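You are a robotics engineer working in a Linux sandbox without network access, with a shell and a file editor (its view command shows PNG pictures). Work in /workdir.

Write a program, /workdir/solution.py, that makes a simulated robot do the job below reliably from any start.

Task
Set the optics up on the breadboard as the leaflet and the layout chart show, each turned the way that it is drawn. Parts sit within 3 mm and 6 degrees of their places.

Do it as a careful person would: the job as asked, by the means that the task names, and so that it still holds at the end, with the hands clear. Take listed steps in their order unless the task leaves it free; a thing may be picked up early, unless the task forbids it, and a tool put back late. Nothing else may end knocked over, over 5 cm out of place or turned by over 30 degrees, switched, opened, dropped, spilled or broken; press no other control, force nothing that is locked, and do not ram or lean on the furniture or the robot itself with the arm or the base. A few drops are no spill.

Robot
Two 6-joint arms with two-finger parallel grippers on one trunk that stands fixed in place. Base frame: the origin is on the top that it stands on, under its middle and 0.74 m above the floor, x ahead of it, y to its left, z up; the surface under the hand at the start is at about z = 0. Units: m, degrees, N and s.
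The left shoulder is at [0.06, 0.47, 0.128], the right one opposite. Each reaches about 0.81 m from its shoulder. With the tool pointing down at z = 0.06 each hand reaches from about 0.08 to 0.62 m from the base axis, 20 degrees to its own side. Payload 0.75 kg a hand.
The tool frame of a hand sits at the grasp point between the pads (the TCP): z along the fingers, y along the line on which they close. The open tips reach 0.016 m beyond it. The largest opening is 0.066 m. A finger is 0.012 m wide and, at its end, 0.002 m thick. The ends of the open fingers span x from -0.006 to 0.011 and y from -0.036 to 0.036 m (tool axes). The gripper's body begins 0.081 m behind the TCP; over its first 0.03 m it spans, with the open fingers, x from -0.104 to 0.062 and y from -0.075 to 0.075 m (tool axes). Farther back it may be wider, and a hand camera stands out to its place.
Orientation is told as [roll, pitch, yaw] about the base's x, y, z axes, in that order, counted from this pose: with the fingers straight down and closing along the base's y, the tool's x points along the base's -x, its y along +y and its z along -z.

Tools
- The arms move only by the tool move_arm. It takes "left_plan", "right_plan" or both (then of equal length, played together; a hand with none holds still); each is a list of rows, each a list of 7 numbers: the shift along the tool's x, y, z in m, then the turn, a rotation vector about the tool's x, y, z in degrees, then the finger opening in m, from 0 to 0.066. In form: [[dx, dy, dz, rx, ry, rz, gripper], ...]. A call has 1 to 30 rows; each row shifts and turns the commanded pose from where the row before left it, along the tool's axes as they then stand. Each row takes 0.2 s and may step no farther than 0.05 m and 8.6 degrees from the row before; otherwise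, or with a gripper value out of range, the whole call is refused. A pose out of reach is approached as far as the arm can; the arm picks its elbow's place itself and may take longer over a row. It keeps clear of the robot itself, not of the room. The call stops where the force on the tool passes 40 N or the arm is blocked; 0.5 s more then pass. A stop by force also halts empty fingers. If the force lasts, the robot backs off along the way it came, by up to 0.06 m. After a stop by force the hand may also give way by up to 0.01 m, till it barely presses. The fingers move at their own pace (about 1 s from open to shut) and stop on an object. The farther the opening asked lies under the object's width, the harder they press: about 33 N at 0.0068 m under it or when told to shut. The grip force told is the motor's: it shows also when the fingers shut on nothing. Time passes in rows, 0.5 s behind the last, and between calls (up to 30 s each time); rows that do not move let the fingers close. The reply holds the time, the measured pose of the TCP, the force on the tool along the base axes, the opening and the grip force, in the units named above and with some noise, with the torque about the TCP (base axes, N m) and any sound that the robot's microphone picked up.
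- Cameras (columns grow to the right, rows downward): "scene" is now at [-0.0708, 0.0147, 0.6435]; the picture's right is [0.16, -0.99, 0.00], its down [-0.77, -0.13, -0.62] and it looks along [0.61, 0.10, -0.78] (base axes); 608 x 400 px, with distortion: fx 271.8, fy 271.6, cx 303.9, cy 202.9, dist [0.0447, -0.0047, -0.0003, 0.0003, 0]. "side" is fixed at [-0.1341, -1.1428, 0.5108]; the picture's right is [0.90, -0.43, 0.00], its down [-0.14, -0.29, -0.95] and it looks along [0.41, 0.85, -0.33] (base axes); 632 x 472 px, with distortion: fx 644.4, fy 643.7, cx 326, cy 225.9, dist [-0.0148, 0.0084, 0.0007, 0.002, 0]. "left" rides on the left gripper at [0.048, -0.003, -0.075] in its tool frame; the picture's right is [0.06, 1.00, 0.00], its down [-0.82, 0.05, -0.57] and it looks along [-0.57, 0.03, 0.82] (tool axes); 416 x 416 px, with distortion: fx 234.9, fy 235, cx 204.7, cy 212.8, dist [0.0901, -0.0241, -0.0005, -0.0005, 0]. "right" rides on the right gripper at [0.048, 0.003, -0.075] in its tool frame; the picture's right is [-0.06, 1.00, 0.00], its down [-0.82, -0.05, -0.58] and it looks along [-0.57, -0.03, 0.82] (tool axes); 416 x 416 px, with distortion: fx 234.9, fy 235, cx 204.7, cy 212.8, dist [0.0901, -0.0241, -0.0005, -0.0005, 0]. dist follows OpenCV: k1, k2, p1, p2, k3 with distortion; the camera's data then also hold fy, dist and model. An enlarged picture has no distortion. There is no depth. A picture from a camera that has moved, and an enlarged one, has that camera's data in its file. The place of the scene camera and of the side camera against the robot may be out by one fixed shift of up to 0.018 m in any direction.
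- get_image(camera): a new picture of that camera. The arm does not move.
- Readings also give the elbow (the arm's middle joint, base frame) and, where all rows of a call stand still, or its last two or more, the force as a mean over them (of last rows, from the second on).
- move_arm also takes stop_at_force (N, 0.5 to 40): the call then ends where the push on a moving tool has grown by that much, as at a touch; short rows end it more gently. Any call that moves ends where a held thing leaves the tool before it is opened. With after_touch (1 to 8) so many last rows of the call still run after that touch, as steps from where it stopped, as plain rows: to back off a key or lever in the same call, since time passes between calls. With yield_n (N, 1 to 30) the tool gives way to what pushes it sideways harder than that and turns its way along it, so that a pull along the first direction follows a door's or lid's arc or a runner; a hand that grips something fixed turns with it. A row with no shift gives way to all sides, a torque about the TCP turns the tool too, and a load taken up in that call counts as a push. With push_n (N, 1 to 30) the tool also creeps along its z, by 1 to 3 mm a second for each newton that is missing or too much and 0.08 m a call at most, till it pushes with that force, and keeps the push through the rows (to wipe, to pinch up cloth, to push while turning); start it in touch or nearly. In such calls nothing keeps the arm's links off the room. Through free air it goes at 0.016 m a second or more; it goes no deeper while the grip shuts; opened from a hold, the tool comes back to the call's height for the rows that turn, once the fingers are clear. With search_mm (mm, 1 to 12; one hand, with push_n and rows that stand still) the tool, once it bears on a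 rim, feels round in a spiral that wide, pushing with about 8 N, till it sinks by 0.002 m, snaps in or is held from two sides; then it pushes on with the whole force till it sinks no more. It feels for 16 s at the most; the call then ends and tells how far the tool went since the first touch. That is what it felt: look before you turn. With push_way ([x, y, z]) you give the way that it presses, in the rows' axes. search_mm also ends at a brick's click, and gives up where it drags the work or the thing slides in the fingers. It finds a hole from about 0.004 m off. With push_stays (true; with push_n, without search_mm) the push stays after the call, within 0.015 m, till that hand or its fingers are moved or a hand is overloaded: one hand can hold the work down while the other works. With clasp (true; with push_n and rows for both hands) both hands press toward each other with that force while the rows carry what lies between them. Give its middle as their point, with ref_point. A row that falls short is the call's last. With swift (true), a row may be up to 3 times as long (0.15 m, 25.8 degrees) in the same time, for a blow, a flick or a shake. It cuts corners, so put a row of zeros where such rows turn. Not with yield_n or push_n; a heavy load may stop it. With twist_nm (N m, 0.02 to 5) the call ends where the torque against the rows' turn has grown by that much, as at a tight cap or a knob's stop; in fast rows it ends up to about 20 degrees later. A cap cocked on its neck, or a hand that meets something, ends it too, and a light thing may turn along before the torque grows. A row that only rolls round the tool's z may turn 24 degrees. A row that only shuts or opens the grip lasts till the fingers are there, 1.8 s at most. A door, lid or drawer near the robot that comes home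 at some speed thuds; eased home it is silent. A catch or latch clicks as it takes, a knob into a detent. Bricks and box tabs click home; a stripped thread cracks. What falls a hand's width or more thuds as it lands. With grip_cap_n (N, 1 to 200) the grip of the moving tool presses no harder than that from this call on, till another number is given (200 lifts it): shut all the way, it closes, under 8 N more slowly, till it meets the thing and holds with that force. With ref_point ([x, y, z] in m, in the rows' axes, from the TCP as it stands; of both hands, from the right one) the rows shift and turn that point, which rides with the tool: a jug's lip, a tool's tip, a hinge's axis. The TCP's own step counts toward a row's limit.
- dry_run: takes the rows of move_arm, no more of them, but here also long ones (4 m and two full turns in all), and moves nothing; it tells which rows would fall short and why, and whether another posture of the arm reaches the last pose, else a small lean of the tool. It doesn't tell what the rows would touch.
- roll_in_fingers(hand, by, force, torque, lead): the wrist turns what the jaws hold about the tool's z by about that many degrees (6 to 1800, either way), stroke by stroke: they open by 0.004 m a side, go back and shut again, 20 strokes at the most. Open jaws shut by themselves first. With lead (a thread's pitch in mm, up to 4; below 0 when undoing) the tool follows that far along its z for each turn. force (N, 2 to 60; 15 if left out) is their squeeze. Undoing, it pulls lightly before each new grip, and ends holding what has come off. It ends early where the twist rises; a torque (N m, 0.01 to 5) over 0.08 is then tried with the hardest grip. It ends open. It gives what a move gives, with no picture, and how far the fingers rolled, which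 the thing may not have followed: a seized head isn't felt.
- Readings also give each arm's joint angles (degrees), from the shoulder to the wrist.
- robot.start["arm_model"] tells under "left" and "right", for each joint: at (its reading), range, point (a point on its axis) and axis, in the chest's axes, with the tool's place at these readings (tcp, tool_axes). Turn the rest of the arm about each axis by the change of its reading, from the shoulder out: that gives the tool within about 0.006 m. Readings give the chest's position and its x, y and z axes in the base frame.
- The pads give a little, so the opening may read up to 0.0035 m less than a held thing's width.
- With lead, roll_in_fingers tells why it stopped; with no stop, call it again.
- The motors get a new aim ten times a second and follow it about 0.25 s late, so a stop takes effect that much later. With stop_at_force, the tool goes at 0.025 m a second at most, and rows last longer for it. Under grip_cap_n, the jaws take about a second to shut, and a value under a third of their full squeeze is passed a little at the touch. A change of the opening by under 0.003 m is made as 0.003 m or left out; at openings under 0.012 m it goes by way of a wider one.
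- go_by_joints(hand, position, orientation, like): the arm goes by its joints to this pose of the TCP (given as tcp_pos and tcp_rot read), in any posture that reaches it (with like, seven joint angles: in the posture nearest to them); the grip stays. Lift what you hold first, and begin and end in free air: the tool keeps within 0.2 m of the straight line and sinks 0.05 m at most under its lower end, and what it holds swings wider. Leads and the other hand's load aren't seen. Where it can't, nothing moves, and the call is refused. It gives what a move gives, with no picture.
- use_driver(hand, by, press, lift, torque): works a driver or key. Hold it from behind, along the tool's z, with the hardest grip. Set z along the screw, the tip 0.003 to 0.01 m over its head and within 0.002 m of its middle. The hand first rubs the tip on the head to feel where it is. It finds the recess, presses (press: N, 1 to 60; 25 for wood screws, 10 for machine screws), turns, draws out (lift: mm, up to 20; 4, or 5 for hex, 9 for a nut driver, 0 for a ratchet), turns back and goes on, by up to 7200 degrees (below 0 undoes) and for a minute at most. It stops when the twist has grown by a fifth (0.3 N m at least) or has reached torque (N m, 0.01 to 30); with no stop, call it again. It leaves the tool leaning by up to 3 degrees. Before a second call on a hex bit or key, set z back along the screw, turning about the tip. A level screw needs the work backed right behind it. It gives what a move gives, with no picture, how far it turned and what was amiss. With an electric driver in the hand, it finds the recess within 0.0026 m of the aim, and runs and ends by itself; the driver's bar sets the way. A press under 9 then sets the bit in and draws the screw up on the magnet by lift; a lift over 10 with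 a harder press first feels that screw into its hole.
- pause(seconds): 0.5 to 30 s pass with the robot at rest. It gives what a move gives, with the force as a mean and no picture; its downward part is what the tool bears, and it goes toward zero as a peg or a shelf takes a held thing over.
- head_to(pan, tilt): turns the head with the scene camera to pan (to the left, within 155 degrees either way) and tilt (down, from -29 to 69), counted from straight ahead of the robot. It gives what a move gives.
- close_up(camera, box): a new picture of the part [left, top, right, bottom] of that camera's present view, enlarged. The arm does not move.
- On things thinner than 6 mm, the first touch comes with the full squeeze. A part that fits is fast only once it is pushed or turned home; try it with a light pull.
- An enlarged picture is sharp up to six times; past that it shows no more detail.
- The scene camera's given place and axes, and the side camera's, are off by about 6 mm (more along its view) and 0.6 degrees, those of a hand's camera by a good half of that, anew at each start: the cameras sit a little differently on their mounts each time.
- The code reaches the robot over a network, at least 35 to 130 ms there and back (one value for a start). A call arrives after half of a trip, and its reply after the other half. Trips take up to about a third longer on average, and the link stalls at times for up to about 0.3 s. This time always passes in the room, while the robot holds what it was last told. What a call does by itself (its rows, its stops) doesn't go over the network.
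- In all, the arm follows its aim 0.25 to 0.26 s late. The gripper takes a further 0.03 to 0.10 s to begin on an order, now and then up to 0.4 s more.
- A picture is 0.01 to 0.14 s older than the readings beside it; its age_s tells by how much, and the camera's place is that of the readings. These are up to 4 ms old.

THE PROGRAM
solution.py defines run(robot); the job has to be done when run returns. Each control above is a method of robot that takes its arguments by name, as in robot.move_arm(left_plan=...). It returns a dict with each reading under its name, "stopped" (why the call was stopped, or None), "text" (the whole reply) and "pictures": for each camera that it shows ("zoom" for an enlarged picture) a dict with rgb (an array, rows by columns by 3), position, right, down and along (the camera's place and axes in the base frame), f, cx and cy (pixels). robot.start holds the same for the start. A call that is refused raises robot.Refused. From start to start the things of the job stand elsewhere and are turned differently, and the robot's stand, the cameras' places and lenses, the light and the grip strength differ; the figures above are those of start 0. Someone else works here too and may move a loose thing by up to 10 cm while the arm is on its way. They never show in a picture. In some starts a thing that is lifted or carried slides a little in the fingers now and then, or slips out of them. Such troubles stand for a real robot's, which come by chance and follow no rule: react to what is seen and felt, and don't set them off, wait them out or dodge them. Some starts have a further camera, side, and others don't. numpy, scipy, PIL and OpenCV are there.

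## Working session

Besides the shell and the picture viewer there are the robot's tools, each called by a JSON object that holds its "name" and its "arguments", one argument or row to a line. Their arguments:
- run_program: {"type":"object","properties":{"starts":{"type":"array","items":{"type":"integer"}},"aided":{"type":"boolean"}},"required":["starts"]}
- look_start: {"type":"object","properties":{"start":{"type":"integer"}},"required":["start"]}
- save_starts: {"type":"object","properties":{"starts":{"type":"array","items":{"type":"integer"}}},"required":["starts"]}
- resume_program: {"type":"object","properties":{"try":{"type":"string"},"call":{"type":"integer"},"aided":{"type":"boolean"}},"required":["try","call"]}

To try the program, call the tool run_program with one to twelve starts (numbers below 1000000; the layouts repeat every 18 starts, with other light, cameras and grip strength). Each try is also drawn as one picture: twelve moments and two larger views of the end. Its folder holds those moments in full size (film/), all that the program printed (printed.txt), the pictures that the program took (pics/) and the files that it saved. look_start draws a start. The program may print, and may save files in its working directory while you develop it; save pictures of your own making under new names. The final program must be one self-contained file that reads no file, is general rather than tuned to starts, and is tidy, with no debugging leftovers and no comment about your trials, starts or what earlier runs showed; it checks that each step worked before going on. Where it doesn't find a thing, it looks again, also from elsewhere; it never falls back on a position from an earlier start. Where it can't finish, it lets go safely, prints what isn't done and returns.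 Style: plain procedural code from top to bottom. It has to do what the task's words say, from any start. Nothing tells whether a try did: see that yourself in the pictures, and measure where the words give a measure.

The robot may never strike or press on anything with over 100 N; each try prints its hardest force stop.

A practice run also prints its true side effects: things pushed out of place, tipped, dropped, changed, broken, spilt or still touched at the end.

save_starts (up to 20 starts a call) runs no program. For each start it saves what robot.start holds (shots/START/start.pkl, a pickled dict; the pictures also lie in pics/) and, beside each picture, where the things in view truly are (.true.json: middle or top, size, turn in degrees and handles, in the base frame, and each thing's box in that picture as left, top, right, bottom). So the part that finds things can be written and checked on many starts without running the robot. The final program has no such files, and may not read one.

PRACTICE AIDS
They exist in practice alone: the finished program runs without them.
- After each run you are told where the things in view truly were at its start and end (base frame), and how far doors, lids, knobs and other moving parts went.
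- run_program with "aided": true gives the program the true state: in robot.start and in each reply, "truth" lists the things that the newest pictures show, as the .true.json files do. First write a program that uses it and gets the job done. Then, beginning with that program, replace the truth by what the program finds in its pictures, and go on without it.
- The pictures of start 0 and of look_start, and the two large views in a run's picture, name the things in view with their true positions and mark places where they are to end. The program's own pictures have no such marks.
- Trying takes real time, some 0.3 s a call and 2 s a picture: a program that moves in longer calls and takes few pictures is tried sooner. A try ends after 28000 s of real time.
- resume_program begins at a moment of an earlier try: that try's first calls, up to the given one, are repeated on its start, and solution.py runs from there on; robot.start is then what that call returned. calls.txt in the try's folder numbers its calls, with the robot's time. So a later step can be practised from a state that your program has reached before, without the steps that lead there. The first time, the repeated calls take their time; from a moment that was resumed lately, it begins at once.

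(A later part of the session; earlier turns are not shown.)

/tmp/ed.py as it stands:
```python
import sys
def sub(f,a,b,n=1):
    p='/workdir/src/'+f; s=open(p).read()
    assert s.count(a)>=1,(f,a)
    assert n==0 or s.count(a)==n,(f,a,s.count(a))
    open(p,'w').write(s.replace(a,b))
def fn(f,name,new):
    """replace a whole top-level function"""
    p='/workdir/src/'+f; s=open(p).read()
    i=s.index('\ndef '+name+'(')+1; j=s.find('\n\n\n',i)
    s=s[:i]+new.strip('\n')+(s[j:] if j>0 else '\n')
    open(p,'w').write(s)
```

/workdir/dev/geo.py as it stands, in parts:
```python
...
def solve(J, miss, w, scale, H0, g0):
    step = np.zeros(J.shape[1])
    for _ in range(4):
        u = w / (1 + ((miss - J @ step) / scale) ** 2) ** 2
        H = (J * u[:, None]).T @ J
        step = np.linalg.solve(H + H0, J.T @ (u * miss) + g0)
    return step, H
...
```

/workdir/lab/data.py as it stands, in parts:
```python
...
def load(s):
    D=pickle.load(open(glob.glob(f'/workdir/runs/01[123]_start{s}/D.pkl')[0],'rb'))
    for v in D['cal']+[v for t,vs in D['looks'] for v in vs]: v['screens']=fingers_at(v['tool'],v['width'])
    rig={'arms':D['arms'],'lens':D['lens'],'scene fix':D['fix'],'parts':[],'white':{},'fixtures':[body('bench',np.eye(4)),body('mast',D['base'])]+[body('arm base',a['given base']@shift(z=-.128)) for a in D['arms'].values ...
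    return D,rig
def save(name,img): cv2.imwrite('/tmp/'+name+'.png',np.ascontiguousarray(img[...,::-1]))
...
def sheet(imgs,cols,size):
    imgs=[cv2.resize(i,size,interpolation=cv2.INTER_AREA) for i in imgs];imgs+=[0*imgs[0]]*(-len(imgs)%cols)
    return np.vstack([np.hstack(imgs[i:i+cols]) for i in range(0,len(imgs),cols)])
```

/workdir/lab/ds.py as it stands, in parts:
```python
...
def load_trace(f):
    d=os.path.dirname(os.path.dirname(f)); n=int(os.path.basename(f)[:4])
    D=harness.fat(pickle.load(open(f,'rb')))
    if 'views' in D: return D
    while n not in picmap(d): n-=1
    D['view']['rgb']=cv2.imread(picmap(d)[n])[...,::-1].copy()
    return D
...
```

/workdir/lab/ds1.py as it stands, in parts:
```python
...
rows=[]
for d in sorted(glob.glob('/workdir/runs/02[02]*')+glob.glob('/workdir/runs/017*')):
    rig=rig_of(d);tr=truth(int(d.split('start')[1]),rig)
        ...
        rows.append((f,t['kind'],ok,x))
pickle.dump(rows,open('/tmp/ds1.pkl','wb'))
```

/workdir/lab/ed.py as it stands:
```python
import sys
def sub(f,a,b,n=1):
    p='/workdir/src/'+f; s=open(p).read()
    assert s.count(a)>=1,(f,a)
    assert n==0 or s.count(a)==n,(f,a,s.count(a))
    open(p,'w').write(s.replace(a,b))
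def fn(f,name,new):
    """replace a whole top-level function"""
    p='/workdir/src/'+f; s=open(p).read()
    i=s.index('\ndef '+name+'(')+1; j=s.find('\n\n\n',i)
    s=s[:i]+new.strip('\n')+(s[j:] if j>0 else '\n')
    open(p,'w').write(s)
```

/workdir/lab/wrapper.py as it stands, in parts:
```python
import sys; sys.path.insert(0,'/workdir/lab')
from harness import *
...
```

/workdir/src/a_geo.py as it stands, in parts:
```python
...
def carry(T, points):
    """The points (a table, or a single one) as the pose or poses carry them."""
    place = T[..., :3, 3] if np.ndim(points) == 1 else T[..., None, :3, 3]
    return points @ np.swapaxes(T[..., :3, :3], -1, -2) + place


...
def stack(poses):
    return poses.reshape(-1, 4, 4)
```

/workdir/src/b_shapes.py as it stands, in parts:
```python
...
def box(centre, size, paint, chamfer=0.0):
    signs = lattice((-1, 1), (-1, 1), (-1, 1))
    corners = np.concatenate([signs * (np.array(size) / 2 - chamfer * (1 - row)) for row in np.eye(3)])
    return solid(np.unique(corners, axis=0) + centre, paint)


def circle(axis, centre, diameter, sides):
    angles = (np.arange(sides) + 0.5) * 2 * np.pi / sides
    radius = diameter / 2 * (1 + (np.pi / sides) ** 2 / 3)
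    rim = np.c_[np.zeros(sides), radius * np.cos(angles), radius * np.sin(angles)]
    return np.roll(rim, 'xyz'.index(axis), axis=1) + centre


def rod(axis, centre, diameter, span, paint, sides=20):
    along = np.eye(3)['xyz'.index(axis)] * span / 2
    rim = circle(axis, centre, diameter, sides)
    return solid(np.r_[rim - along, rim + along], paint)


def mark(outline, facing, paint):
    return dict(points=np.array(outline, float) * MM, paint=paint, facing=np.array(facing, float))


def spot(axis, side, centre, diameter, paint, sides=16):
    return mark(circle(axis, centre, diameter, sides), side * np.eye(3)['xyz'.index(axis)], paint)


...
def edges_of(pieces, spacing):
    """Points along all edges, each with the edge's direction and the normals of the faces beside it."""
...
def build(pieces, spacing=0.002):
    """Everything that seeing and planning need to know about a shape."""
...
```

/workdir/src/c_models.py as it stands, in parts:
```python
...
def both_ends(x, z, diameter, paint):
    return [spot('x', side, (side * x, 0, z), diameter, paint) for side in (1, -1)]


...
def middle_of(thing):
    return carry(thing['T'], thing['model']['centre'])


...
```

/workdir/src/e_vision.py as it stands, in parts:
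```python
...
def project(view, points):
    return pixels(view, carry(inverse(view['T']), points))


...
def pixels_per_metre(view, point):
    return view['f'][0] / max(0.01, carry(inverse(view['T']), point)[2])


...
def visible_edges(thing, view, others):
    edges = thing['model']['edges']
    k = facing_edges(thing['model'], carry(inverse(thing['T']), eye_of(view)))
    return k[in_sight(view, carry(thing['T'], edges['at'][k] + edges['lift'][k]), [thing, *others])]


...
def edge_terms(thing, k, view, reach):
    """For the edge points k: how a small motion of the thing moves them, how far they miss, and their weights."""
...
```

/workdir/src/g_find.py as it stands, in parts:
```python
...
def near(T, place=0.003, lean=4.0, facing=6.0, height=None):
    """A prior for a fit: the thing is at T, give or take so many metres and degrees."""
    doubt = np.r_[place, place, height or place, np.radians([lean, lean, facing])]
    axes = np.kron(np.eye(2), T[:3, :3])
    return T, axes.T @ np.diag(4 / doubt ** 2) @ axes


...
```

View /tmp/m.png

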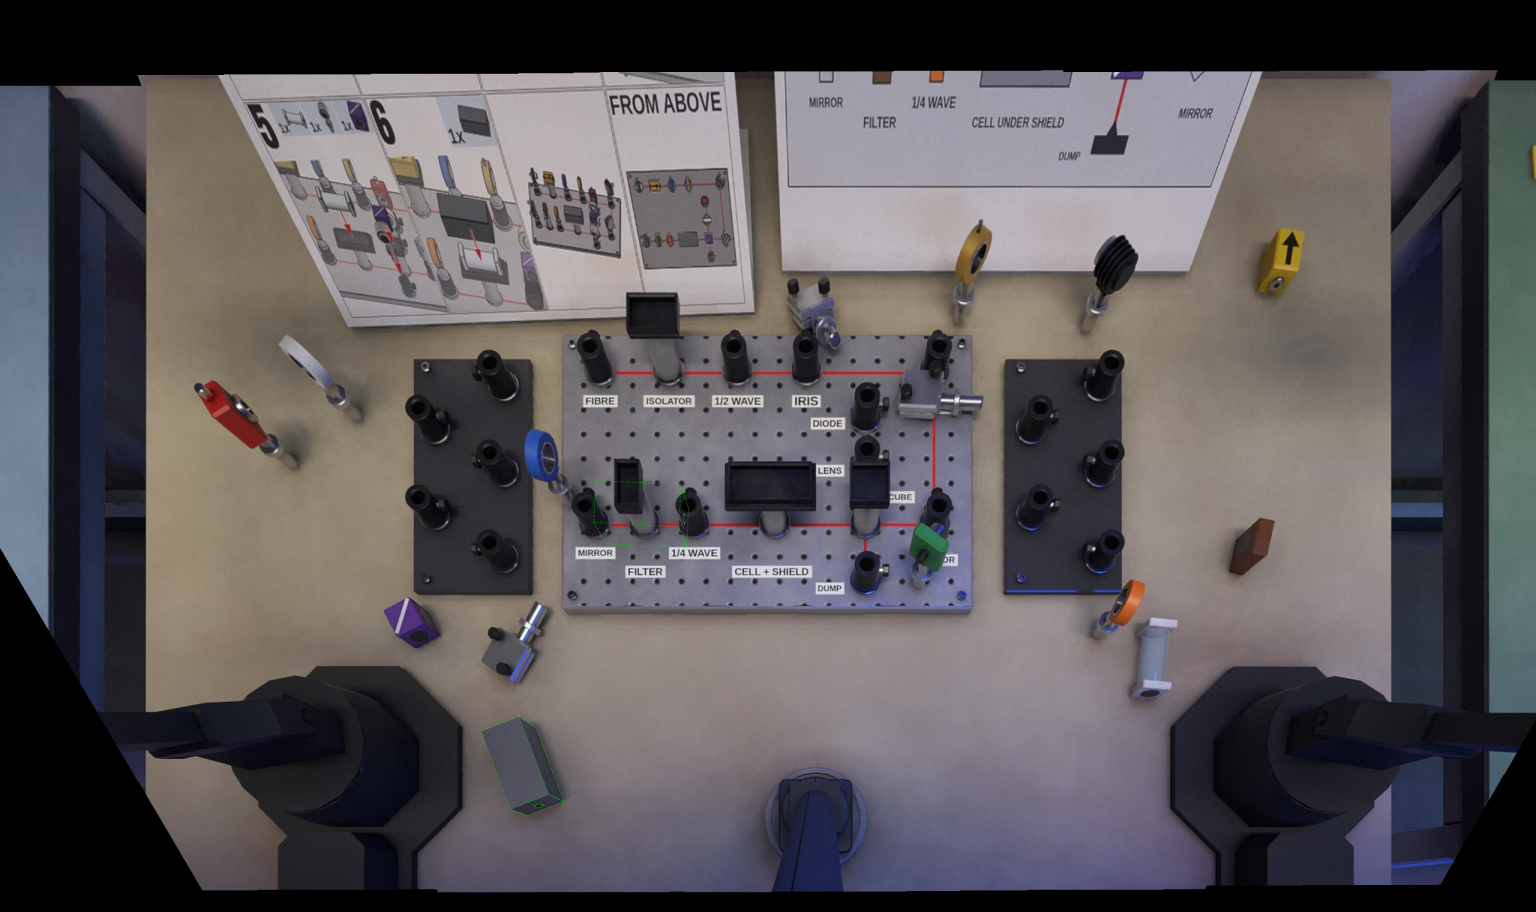

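```bash
cd /workdir; grep "exam\|PRINT\|TEXT" runs/022_start5/log.txt | tr -s ' ' | cut -c1-170 | head -50; grep -c exam runs/02[02]*/log.txt
```

```text
[81 79s] exam splitter cube share 0.89 score 252 [-156.1 360.7 14.7 1. 1. 278.2]
[86 81s] exam isolator share 0.59 score 200 [ 213.2 -522. 12.4 1. 1. 249.8]
[89 83s] exam filter share 0.81 score 152 [ -79.9 -489.6 18.2 1. 1. 199.3]
[94 85s] exam photodiode share 0.58 score 131 [ 17. 494.9 45.2 1. 1. 189.1]
[97 87s] exam half-wave plate share 0.54 score 87 [-32.9 201.1 52. 1. 1. 174. ]
[100 89s] exam fibre collimator share 0.59 score 171 [-114.9 -154.4 51.2 1. 1. 151. ]
[103 91s] exam quarter-wave plate share 0.64 score 197 [-160.7 -342.9 38.9 1. 1. 149.1]
[106 94s] exam iris share 0.53 score 114 [ 165.9 -197.8 44.8 1. 1. 138.6]
[114 244s] exam beam dump share 0.50 score 210 [ 157.6 -330. 38.6 2. 1. 309.5]
[122 258s] exam mirror share 0.58 score 237 [-171.4 253.2 14.7 2. -0.1 264.6]
[128 276s] exam mirror share 0.52 score 196 [ 64.4 -174.7 28.3 2. -0.2 184.6]
[134 288s] exam mirror share 0.47 score 190 [147.4 -52.8 26.1 2. -0.4 153.4]
[139 292s] exam vapour cell share 0.67 score 155 [-192. -392.6 13.4 1. 1. 128.6]
[144 295s] exam lens share 0.65 score 82 [ 65.8 428.1 39.1 1. 1. 95.2]
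[150 306s] exam shield share 0.21 score -24 [-63. 131.5 27.2 2. 1. 60.6]
[156 314s] exam shield share 0.21 score -24 [ 92.1 -65.2 31. 2. 0.1 41.9]
[167 324s] exam shield share 0.20 score 17 [ 66.2 -270.5 26. 2. 1. 74.1]
[181 335s] exam shield share 0.53 score 162 [-95.7 294. 20.2 1. 1. 67.1]
[539 525s] PRINT Setback: the lens does not go in.
[783 681s] PRINT Setback: the mirror does not go in.
[1171 905s] PRINT Setback: the shield is not where it was.
[1199 930s] exam shield share 0.18 score 15 [ 99. -73.1 19.9 2. 1. 66.8]
[1208 937s] exam shield share 0.32 score -4 [ 130.2 -160.4 31.7 3. -0. 44.8]
[1220 945s] exam shield share 0.27 score -23 [132.9 -27.2 32.7 3. 0. 169.1]
[1226 948s] exam shield share 0.25 score 6 [ 94.5 -29.8 37.9 2. 0.2 114.2]
[1241 960s] exam shield share 0.21 score 27 [109.3 74.4 24.5 3. 1. 63.8]
[1252 970s] exam shield share 0.32 score 20 [123.4 125.8 30.5 3. -0. 43.4]
[1266 982s] exam shield share 0.20 score 27 [ -71. -286. 25.9 2. 0.9 76.3]
[1272 986s] exam shield share 0.13 score -60 [ -21. -303.4 61.1 2. -0.3 59.4]
[1278 989s] exam shield share 0.70 score 138 [ -91.9 -285.5 23.2 1. 1. 90. ]
[1286 995s] PRINT Setback: the shield is not where it was.
[1314 1020s] exam shield share 0.22 score 1 [ 73. -68.2 23. 2. 1. 66.2]
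[1320 1025s] exam shield share 0.12 score -1 [ 81.1 -23.2 24.3 2. 1. 58.8]
[1340 1044s] exam shield share 0.18 score 21 [ 99.8 100.2 25.9 3. -0.1 48.6]
[1354 1057s] exam shield share 0.22 score -56 [ -79.7 -293.3 54.9 2. 0.6 76.1]
[1368 1067s] exam shield share 0.24 score 40 [ 92.5 315.1 21.3 2. 1. 138.5]
[1374 1071s] exam shield share 0.23 score -17 [ 89.5 303.6 21.6 2. -0.1 79.1]
[1386 1081s] exam shield share 0.23 score 0 [-234.3 360.3 21.7 3. 0.2 101.2]
[1395 1087s] exam shield share 0.09 score -21 [-233.1 377.6 16.2 3. -0.8 82.8]
[1412 1099s] exam shield share 0.21 score -36 [-235.4 -462. 18. 3. 0. 81.5]
[1426 1108s] exam shield share 0.23 score 65 [-250.1 358.2 18. 2. 1. 99. ]
[1432 1148s] exam shield share 0.23 score 8 [ 96.2 112.1 31.9 2. 0.1 44.2]
[1438 1153s] exam shield share 0.17 score -27 [-44.7 149.6 27.9 2. 1. 28.2]
[1443 1156s] PRINT Setback: no shield is in sight.
[1469 1179s] exam shield share 0.17 score -0 [ 87. -75.8 28.1 2. 1. 66.4]
[1475 1184s] exam shield share 0.22 score -42 [ 110.5 -142.8 33.5 2. 0.2 45.3]
[1487 1193s] exam shield share 0.29 score -4 [131.4 -94.7 26.7 3. 0. 97.2]
[1490 1195s] exam shield share 0.42 score 135 [ 76. -105. 24.2 1. 1. 93.7]
[1495 1199s] PRINT Setback: there is no way to move the shield.
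[1498 1202s] PRINT Setback: there is no way to move the shield.
runs/020_start7/log.txt:18
runs/020_start9/log.txt:15
runs/022_start0/log.txt:18
runs/022_start1/log.txt:15
runs/022_start2/log.txt:44
runs/022_start3/log.txt:16
runs/022_start4/log.txt:19
runs/022_start5/log.txt:43
```

```bash
cd /workdir/lab; export OMP_NUM_THREADS=1 OPENBLAS_NUM_THREADS=1; cat > /tmp/t.py <<'E'
import sys; sys.path.insert(0,'/workdir/lab')
from ds import *
R=pickle.load(open('/tmp/ds1.pkl','rb'))
S=sorted([r for r in R if 0.2<r[3][1]<0.52],key=lambda r:r[3][1])
imgs=[]
for n in (20,27,30,38,24,57):
    D=load_trace(S[n][0]);v=D['view'];t=D['thing']
    c=project(v,middle_of(t));h=0.05*pixels_per_metre(v,middle_of(t));k=520/(2*h)
    A=np.array([[k,0,260-k*c[0]],[0,k,260-k*c[1]]])
    im=cv2.warpAffine(v['rgb'],A,(520,520),flags=cv2.INTER_CUBIC);im=(255*(im/255.)**.7).astype('u1')
    e=visible_edges(t,v,[]);_,miss,sure,w=edge_terms(t,e,v,max(1,0.0005*h/.05));ok=sure*(np.abs(miss)<max(1,0.0005*h/.05))>.5
    uv=project(v,carry(t['T'],t['model']['edges']['at'][e]))@A[:,:2].T+A[:,2]
    for p,o in zip(uv,ok): cv2.circle(im,tuple(p.round().astype(int).tolist()),1,(0,255,0) if o else (255,0,0),-1)
    imgs.append(im)
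save('m',sheet(imgs,3,(520,520)))
E
python /tmp/t.py; sed -n 1,60p ../dev/dims.py
```

```text
from geo import *
def dim_jac(make,P,names,model):
    """d(sample position)/d(param), via the nearest pair of piece vertices"""
    base=make(P);G=np.zeros((len(model['at']),3,len(names)))
    dV=[]
    for n in names:
        Q=dict(P);Q[n]=P[n]+.01;dV.append([(b[1]-a[1])/.01 for a,b in zip(base,make(Q))])
    for k,pc in enumerate(base):
        idx=np.flatnonzero(model['piece']==k);V=pc[1]
        d=np.stack([dv[k] for dv in dV],-1)
        if not d.any() or not len(idx):continue
        rel=V[None]-model['at'][idx,None];s=(rel*model['way'][idx,None]).sum(-1)
        off=np.linalg.norm(rel-s[...,None]*model['way'][idx,None],axis=-1)
        a=np.where((off<1e-6)&(s<0),s,-9).argmax(1);b=np.where((off<1e-6)&(s>0),s,9).argmin(1);r=np.arange(len(idx))
        t=-s[r,a]/(s[r,b]-s[r,a]);G[idx]=d[a]*(1-t)[:,None,None]+d[b]*t[:,None,None]
    return G
```

View /tmp/m.png

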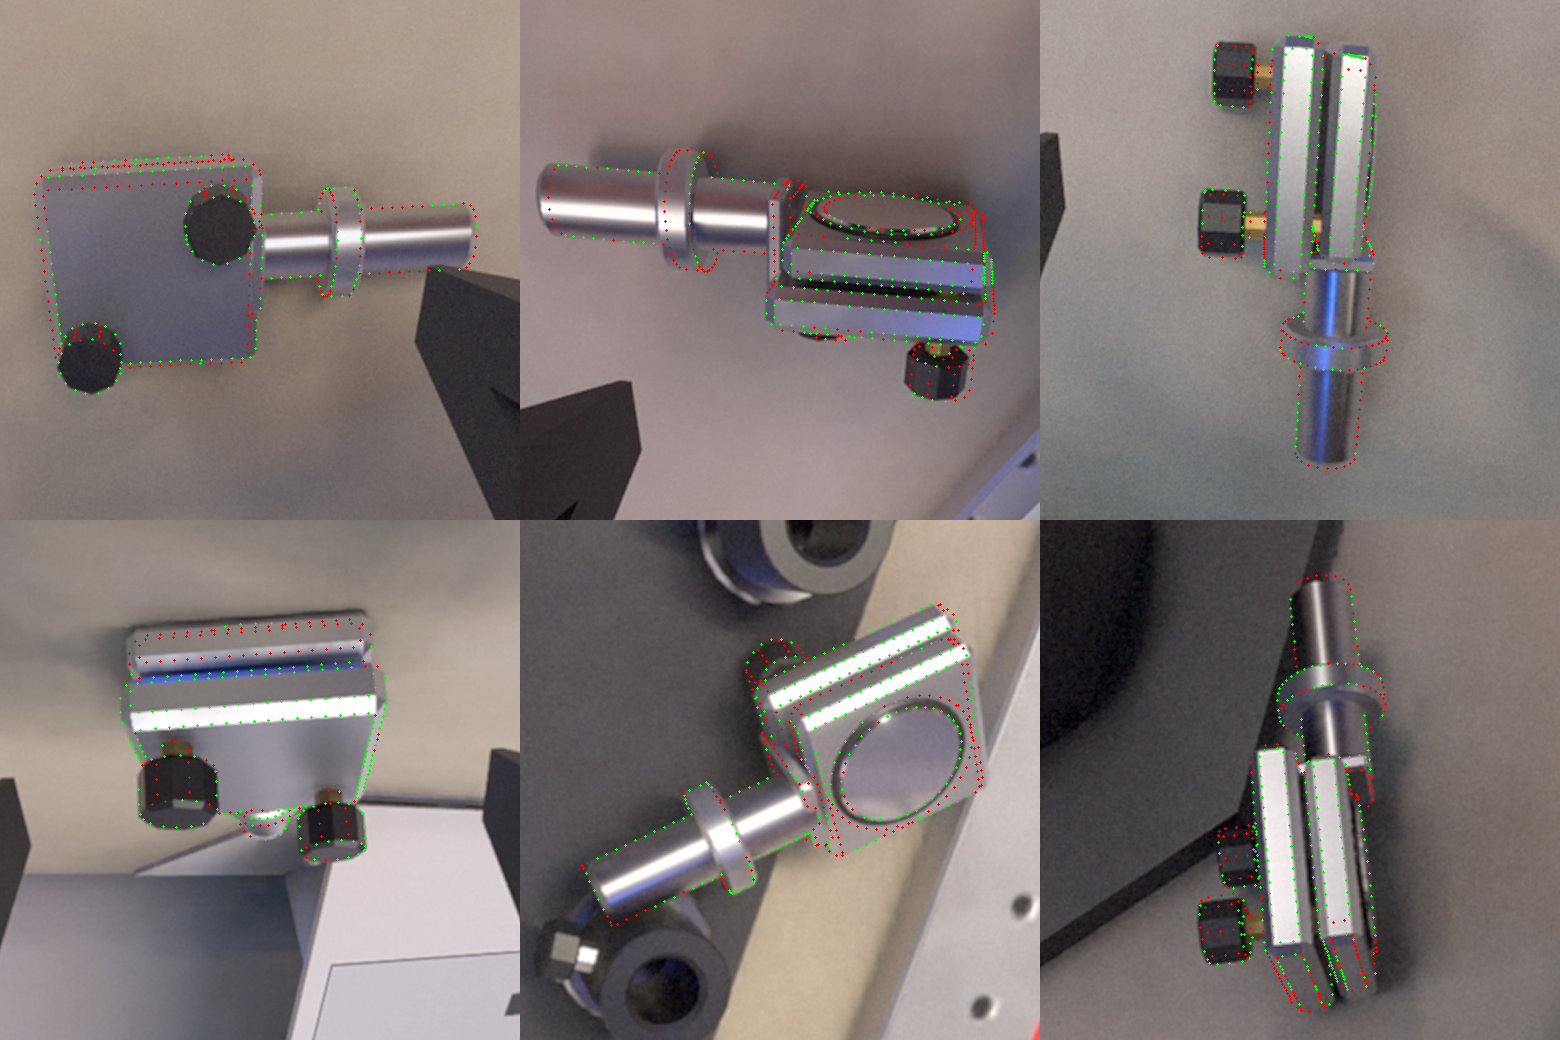

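```bash
cd /workdir/lab; export OMP_NUM_THREADS=1 OPENBLAS_NUM_THREADS=1; cat > refit.py <<'E'
from ds import *
from scipy.spatial import cKDTree
import c_models
def samples(kind,most=70,runs='02[02]*'):
    fs=[]
    for d in sorted(glob.glob('/workdir/runs/'+runs)+glob.glob('/workdir/runs/017*')):
        for l in open(d+'/log.txt'):
            m=re.match(r'\[(\d+) \d+s\] (look|exam|grip) (.*) share (\S+) score (\S+)',l)
            if m and m[3]==kind and float(m[4])>.33 and float(m[5])>90: fs.append(f'{d}/dbg/{int(m[1]):04d}_{m[2]}.pkl')
    fs=[fs[i] for i in np.unique(np.linspace(0,len(fs)-1,most).astype(int))]
    return [load_trace(f) for f in fs]
def refit(kind,make,P,fixed=(),rounds=8,most=70,data=None):
    data=data or samples(kind,most);names=[n for n in P if n not in fixed];P0=dict(P)
    for D in data: D['T0']=D['thing']['T']
    for it in range(rounds):
        model=build(make(P));at=model['edges']['at'];G=[]
        for n in names:
            e=edges_of(make({**P,n:P[n]+1e-3}),0.002)['at'];dd,i=cKDTree(e).query(at);G.append((e[i]-at)*1e3*(dd<5e-6)[:,None])
        G=np.stack(G,-1);H=np.eye(len(names))*2;b=np.array([2*(P0[n]-P[n]) for n in names]);sh=[]
        for D in data:
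            v=D['view'];ppm=pixels_per_metre(v,middle_of(D['thing']));reach=max(1.5,ppm*(0.0012 if it<rounds/2 else 0.0007))
            t=fit(dict(D['thing'],model=model),[v],D['others'],(reach,reach),near(D['T0'],.002,5,5));D['thing']=t;sh.append(t['share'])
            k=visible_edges(t,v,D['others']);J,miss,sure,w=edge_terms(t,k,v,reach)
            Jd=np.einsum('ni,nip->np',J[:,:3],G[k]);w=sure*w/(1+(miss/(reach/2))**2)**2
            A=(J.T*w)@J+near(t['T'],.001,5,5)[1];B=(J.T*w)@Jd;Ai=np.linalg.inv(A)
            H+=(Jd.T*w)@Jd-B.T@Ai@B;b+=Jd.T@(w*miss)-B.T@Ai@(J.T@(w*miss))
        step=np.linalg.solve(H,b)*1.3
        for n,s in zip(names,step): P[n]+=s
        print(it,'share %.3f'%np.mean(sh),flush=True)
    print({n:round(float(P[n]),1) for n in P});return P,data
def show(data,n=6,size=520):
    imgs=[]
    for D in data[::len(data)//n][:n]:
        v=D['view'];t=D['thing'];c=project(v,middle_of(t));h=0.05*pixels_per_metre(v,middle_of(t));k=size/(2*h)
        A=np.array([[k,0,size/2-k*c[0]],[0,k,size/2-k*c[1]]]);im=cv2.warpAffine(v['rgb'],A,(size,size),flags=cv2.INTER_CUBIC);im=(255*(im/255.)**.7).astype('u1')
        e=visible_edges(t,v,D['others']);tol=max(1,0.0005*h/.05);_,miss,sure,w=edge_terms(t,e,v,tol);ok=sure*(np.abs(miss)<tol)>.5
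        for p,o in zip(project(v,carry(t['T'],t['model']['edges']['at'][e]))@A[:,:2].T+A[:,2],ok): cv2.circle(im,tuple(p.round().astype(int).tolist()),1,(0,255,0) if o else (255,0,0),-1)
        imgs.append(im)
    return imgs
E
cat > /tmp/t.py <<'E'
import sys; sys.path.insert(0,'/workdir/lab')
from refit import *
def make(P):
    g=type('o',(),P)
    screws=[p for s in (1,-1) for p in (rod('x',(g.kx,s*g.ky,g.kz+s*g.ky),g.kd,g.kl,'black',8),rod('x',(-16,s*g.ky,g.kz+s*g.ky),g.sd,5.5,'brass',6))]
    return [rod('z',(0,0,(g.p0+43)/2),g.pd,43-g.p0,'steel'),rod('z',(0,0,g.cz),g.cd,g.cl,'steel'),
      box((g.bx,0,g.bz),(g.bt,g.bw,g.bh),'steel',g.bc),box((g.fx,0,g.fz),(g.ft,g.fw,g.fh),'steel',g.fc),box((g.gx,0,g.gz),(g.gl,g.gw,g.gh),'steel'),
      rod('x',(g.mx-1.6,0,g.mz),g.md,3.2,'black'),spot('x',1,(g.mx,0,g.mz),g.gd,'glass',20),*screws]
P=dict(kx=-21.9,ky=12,kz=62,kd=11.4,kl=6.8,sd=4,p0=0,pd=12.4,cz=25,cd=20.8,cl=4.4,bx=-10.5,bz=62,bt=8,bw=38,bh=40,bc=1.8,fx=-1.5,fz=62,ft=7.4,fw=36,fh=36,fc=1.8,gx=-4.2,gz=43.1,gl=19.6,gw=16,gh=3,mx=3.2,mz=62,md=29.7,gd=25)
P,data=refit('mirror',make,P,('cz',),12,90)
save('m',sheet(show(data),3,(520,520)))
E
time python /tmp/t.py
```

```text
0 share 0.510
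1 share 0.549
2 share 0.587
3 share 0.599
4 share 0.601
5 share 0.603
6 share 0.618
7 share 0.620
8 share 0.620
9 share 0.620
10 share 0.620
11 share 0.620
{'kx': -22.0, 'ky': 11.9, 'kz': 62.0, 'kd': 11.5, 'kl': 7.1, 'sd': 4.9, 'p0': 1.2, 'pd': 12.4, 'cz': 25.0, 'cd': 20.8, 'cl': 4.5, 'bx': -10.5, 'bz': 61.9, 'bt': 8.1, 'bw': 37.9, 'bh': 40.0, 'bc': 1.8, 'fx': -1.6, 'fz': 63.0, 'ft': 7.1, 'fw': 35.9, 'fh': 36.0, 'fc': 1.6, 'gx': -4.4, 'gz': 42.8, 'gl': 19.2, 'gw': 14.8, 'gh': 2.4, 'mx': 2.9, 'mz': 62.0, 'md': 28.0, 'gd': 25.6}
real	0m13.621s
user	0m13.129s
sys	0m0.468s
```

View /tmp/m.png

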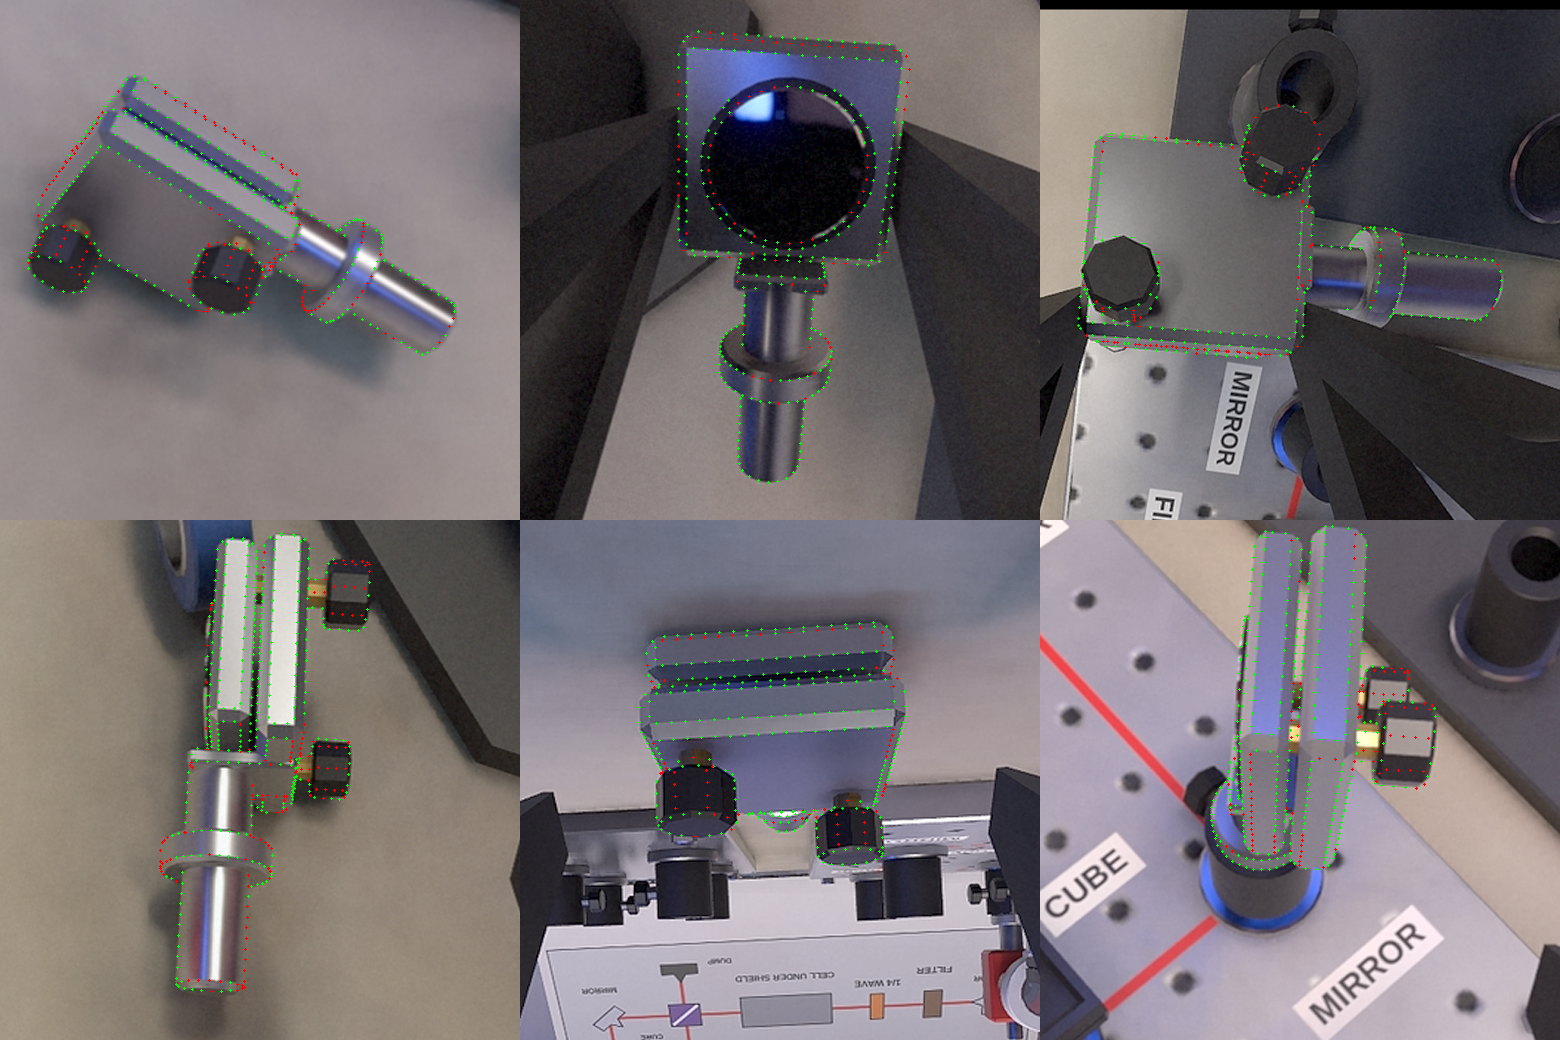

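```bash
cd /workdir/lab; export OMP_NUM_THREADS=1 OPENBLAS_NUM_THREADS=1; cat > /tmp/e.py <<'E'
from ed import *
sub('b_shapes.py',"angles = (np.arange(sides) + 0.5) * 2 * np.pi / sides","angles = np.arange(sides) * 2 * np.pi / sides")
E
PYTHONPATH=. python /tmp/e.py; cat > /tmp/t.py <<'E'
import sys; sys.path.insert(0,'/workdir/lab')
from refit import *
def post(g): return [rod('z',(0,0,(g.p0+43)/2),g.pd,43-g.p0,'steel'),rod('z',(0,0,25),g.cd,g.cl,'steel')]
PP=dict(p0=1,pd=12.4,cd=20.8,cl=4.5)
O=lambda P:type('o',(),P)
def ring(P,lever=False):
    g=O(P);L=[rod('z',(0,0,g.lz),g.ld,g.ll,'steel',8)] if lever else []
    return post(g)+[rod('x',(0,0,g.z),g.d,g.t,'blue',28),box((0,0,g.nz),(g.nx,g.ny,4),'blue'),*both_ends(g.t/2,g.z,g.gd,'glass'),*L]
def fibre(P):
    g=O(P);return post(g)+[box((0,0,g.z),(g.t,g.w,g.h),'green',g.c),rod('x',(g.bx/2,0,g.bz),g.bd,g.bx,'steel'),spot('x',1,(g.bx,0,g.bz),g.gd,'glass'),rod('x',(-g.kx/2,0,g.bz),g.kd,g.kx,'black',8)]
def diode(P):
    g=O(P);return post(g)+[box((g.x,0,g.z),(g.t,g.w,g.h),'red',g.c),rod('x',(g.bx/2,0,g.bz),g.bd,g.bx,'steel'),spot('x',1,(g.bx,0,g.bz),g.gd,'black'),rod('z',(g.kx,0,g.kz),g.kd,12.6,'steel',12)]
def dump(P):
    g=O(P);return post(g)+[rod('x',(g.f0+i*g.fs,0,g.z),g.fd,g.ft,'black') for i in range(5)]+[rod('x',(g.cx,0,g.z),g.cd2,g.cl2,'black'),rod('x',(g.bx-3.45,0,g.z),g.bd,6.9,'bright'),spot('x',1,(g.bx,0,g.z),g.gd,'black'),box((0,0,46),(g.nx,g.ny,8),'black')]
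def mirror(P):
    g=O(P)
    screws=[p for s in (1,-1) for p in (rod('x',(g.kx,s*g.ky,g.kz+s*g.ky),g.kd,g.kl,'black',8),rod('x',(-16,s*g.ky,g.kz+s*g.ky),g.sd,5.5,'brass',12))]
    return post(g)+[box((g.bx,0,g.bz),(g.bt,g.bw,g.bh),'steel',g.bc),box((g.fx,0,g.fz),(g.ft,g.fw,g.fh),'steel',g.fc),box((g.gx,0,g.gz),(g.gl,g.gw,g.gh),'steel'),
      rod('x',(g.mx-1.6,0,g.mz),g.md,3.2,'black'),spot('x',1,(g.mx,0,g.mz),g.gd,'glass',20),*screws]
def iso(P):
    g=O(P);arrow=[(g.a0,-g.aw),(g.a1,-g.aw),(g.a1,-g.ah),(g.a2,0),(g.a1,g.ah),(g.a1,g.aw),(g.a0,g.aw)]
    return [box((0,0,13),(g.l,g.w,g.h),'yellow',g.c),rod('x',(0,0,13),g.d,g.L,'steel',12),mark([(x,y,13+g.h/2) for x,y in arrow],(0,0,1),'black'),*both_ends(g.L/2,13,g.gd,'black')]
def cube(P):
    g=O(P);d=[(g.a,-g.b,30),(-g.b,g.a,30),(-g.a,g.b,30),(g.b,-g.a,30)]
    return [box((0,0,15),(g.s,g.s,30),'purple',g.c),mark(d,(0,0,1),'white'),*both_ends(g.s/2,15,g.gd,'black'),*[spot('y',s,(0,g.s/2*s,15),g.gd,'black') for s in (1,-1)]]
def cell(P):
    g=O(P);return [rod('x',(0,0,13.5),g.d,56,'glass'),*[box((x,0,13.5),(g.t,g.w,g.w),'white',g.c) for x in (g.x,-g.x)],*both_ends(g.x+g.t/2,13.5,g.gd,'black')]
def filt(P):
    g=O(P);return [box((0,0,18),(g.t,g.w,g.h),'brown',g.c),*both_ends(g.t/2,18,g.gd,'glass')]
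def shield(P):
    g=O(P);return [box((0,0,g.h/2),(g.l,g.w,g.h),'grey'),*both_ends(g.l/2,g.z,g.gd,'black')]
R=dict(z=62,d=37.1,t=11.9,nz=43.8,nx=11,ny=13.5,gd=24)
J={'mirror':(mirror,dict(PP,kx=-22,ky=12,kz=62,kd=11.5,kl=7,sd=5,bx=-10.5,bz=62,bt=8,bw=38,bh=40,bc=1.8,fx=-1.5,fz=63,ft=7,fw=36,fh=36,fc=1.6,gx=-4.4,gz=42.8,gl=19.2,gw=14.8,gh=2.4,mx=2.9,mz=62,md=28,gd=25.6)),
'half-wave plate':(ring,dict(PP,**R)),'quarter-wave plate':(ring,dict(PP,**R)),'lens':(ring,dict(PP,**R)),'iris':(lambda P:ring(P,True),dict(PP,**R,lz=83.6,ld=3.7,ll=11.2)),
'fibre collimator':(fibre,dict(PP,z=62,t=12,w=34,h=32.2,c=2.7,bx=17.7,bz=62,bd=17.7,gd=9.7,kx=15.6,kd=9)),
'photodiode':(diode,dict(PP,x=-2,z=62,t=20,w=30,h=40,c=2,bx=13,bz=62,bd=20.7,gd=11.5,kx=-2,kz=86.3,kd=7.8)),
'beam dump':(dump,dict(PP,f0=-11,fs=5,z=62,fd=30.8,ft=1.9,cx=-2.9,cd2=21.6,cl2=25.8,bx=16.9,bd=21.6,gd=11.5,nx=13.8,ny=12.1)),
'isolator':(iso,dict(a0=-16.9,a1=1.8,a2=17,aw=2.8,ah=8.9,l=40,w=26,h=26,c=1.5,d=12.1,L=46,gd=6)),
'splitter cube':(cube,dict(a=14,b=11.5,s=30,c=1.5,gd=16.8)),'vapour cell':(cell,dict(d=24.8,t=8,w=27,c=.7,x=31,gd=17.6)),
'filter':(filt,dict(t=16,w=36,h=36,c=1.5,gd=23.1)),'shield':(shield,dict(l=82.6,w=40.4,h=32.8,z=14.1,gd=8.2))}
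import io,contextlib
imgs=[]
for k,(mk,P) in J.items():
    b=io.StringIO()
    with contextlib.redirect_stdout(b): P,data=refit(k,mk,P,(),10,70)
    L=b.getvalue().split('\n');print(k,len(data),L[0],L[-3],L[-2].replace("'",''),flush=True);imgs+=show(data,3,330)
save('m',sheet(imgs[3:21],6,(330,330)));save('m2',sheet(imgs[21:],6,(330,330)))
E
time python /tmp/t.py
```

```text
mirror 70 0 share 0.617 9 share 0.655 {p0: 1.2, pd: 12.4, cd: 20.9, cl: 4.5, kx: -22.1, ky: 12.0, kz: 62.0, kd: 11.3, kl: 7.1, sd: 4.8, bx: -10.6, bz: 62.0, bt: 8.1, bw: 37.9, bh: 40.0, bc: 1.8, fx: -1.6, fz: 62.9, ft: 7.1, fw: 35.9, fh: 36.0, fc: 1.6, gx: -4.3, gz: 42.5, gl: 19.3, gw: 15.8, gh: 1.9, mx: 3.0, mz: 61.9, md: 27.9, gd: 25.6}
half-wave plate 51 0 share 0.572 9 share 0.601 {p0: 1.0, pd: 12.3, cd: 20.7, cl: 4.4, z: 62.3, d: 37.1, t: 11.8, nz: 44.0, nx: 11.3, ny: 12.8, gd: 24.2}
quarter-wave plate 70 0 share 0.584 9 share 0.618 {p0: 1.0, pd: 12.5, cd: 20.8, cl: 4.5, z: 62.2, d: 36.9, t: 11.9, nz: 44.1, nx: 11.4, ny: 13.4, gd: 24.2}
lens 60 0 share 0.643 9 share 0.668 {p0: 0.6, pd: 12.3, cd: 20.8, cl: 4.5, z: 62.3, d: 37.0, t: 11.9, nz: 44.0, nx: 11.5, ny: 12.6, gd: 24.2}
iris 70 0 share 0.588 9 share 0.625 {p0: 1.6, pd: 12.4, cd: 20.7, cl: 4.4, z: 62.1, d: 37.6, t: 11.4, nz: 43.9, nx: 11.2, ny: 13.7, gd: 23.2, lz: 83.4, ld: 3.8, ll: 11.1}
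fibre collimator 70 0 share 0.596 9 share 0.669 {p0: 1.1, pd: 12.4, cd: 20.8, cl: 4.3, z: 60.2, t: 12.0, w: 33.9, h: 35.9, c: 2.7, bx: 17.7, bz: 62.0, bd: 17.8, gd: 9.7, kx: 15.7, kd: 8.5}
photodiode 70 0 share 0.648 9 share 0.695 {p0: 0.9, pd: 12.4, cd: 20.9, cl: 4.4, x: -2.1, z: 62.2, t: 19.9, w: 29.9, h: 40.0, c: 2.0, bx: 12.8, bz: 62.1, bd: 21.2, gd: 11.6, kx: -2.9, kz: 86.2, kd: 8.7}
beam dump 50 0 share 0.577 9 share 0.614 {p0: 0.2, pd: 12.4, cd: 20.9, cl: 4.5, f0: -10.9, fs: 4.9, z: 62.6, fd: 30.8, ft: 1.9, cx: -2.9, cd2: 20.5, cl2: 25.8, bx: 16.7, bd: 21.5, gd: 11.6, nx: 14.1, ny: 12.0}
isolator 70 0 share 0.697 9 share 0.720 {a0: -16.7, a1: 2.0, a2: 17.1, aw: 2.7, ah: 8.9, l: 39.9, w: 26.0, h: 26.2, c: 1.5, d: 12.1, L: 45.8, gd: 3.8}
splitter cube 56 0 share 0.774 9 share 0.791 {a: 14.1, b: 11.5, s: 29.9, c: 1.5, gd: 16.7}
vapour cell 54 0 share 0.529 9 share 0.659 {d: 24.9, t: 8.1, w: 28.0, c: 1.0, x: 30.9, gd: 17.5}
filter 61 0 share 0.660 9 share 0.689 {t: 16.0, w: 35.9, h: 36.1, c: 1.5, gd: 23.1}
shield 38 0 share 0.711 9 share 0.716 {l: 82.8, w: 40.6, h: 32.3, z: 13.9, gd: 8.2}
real	0m57.355s
user	0m56.252s
sys	0m1.020s
```

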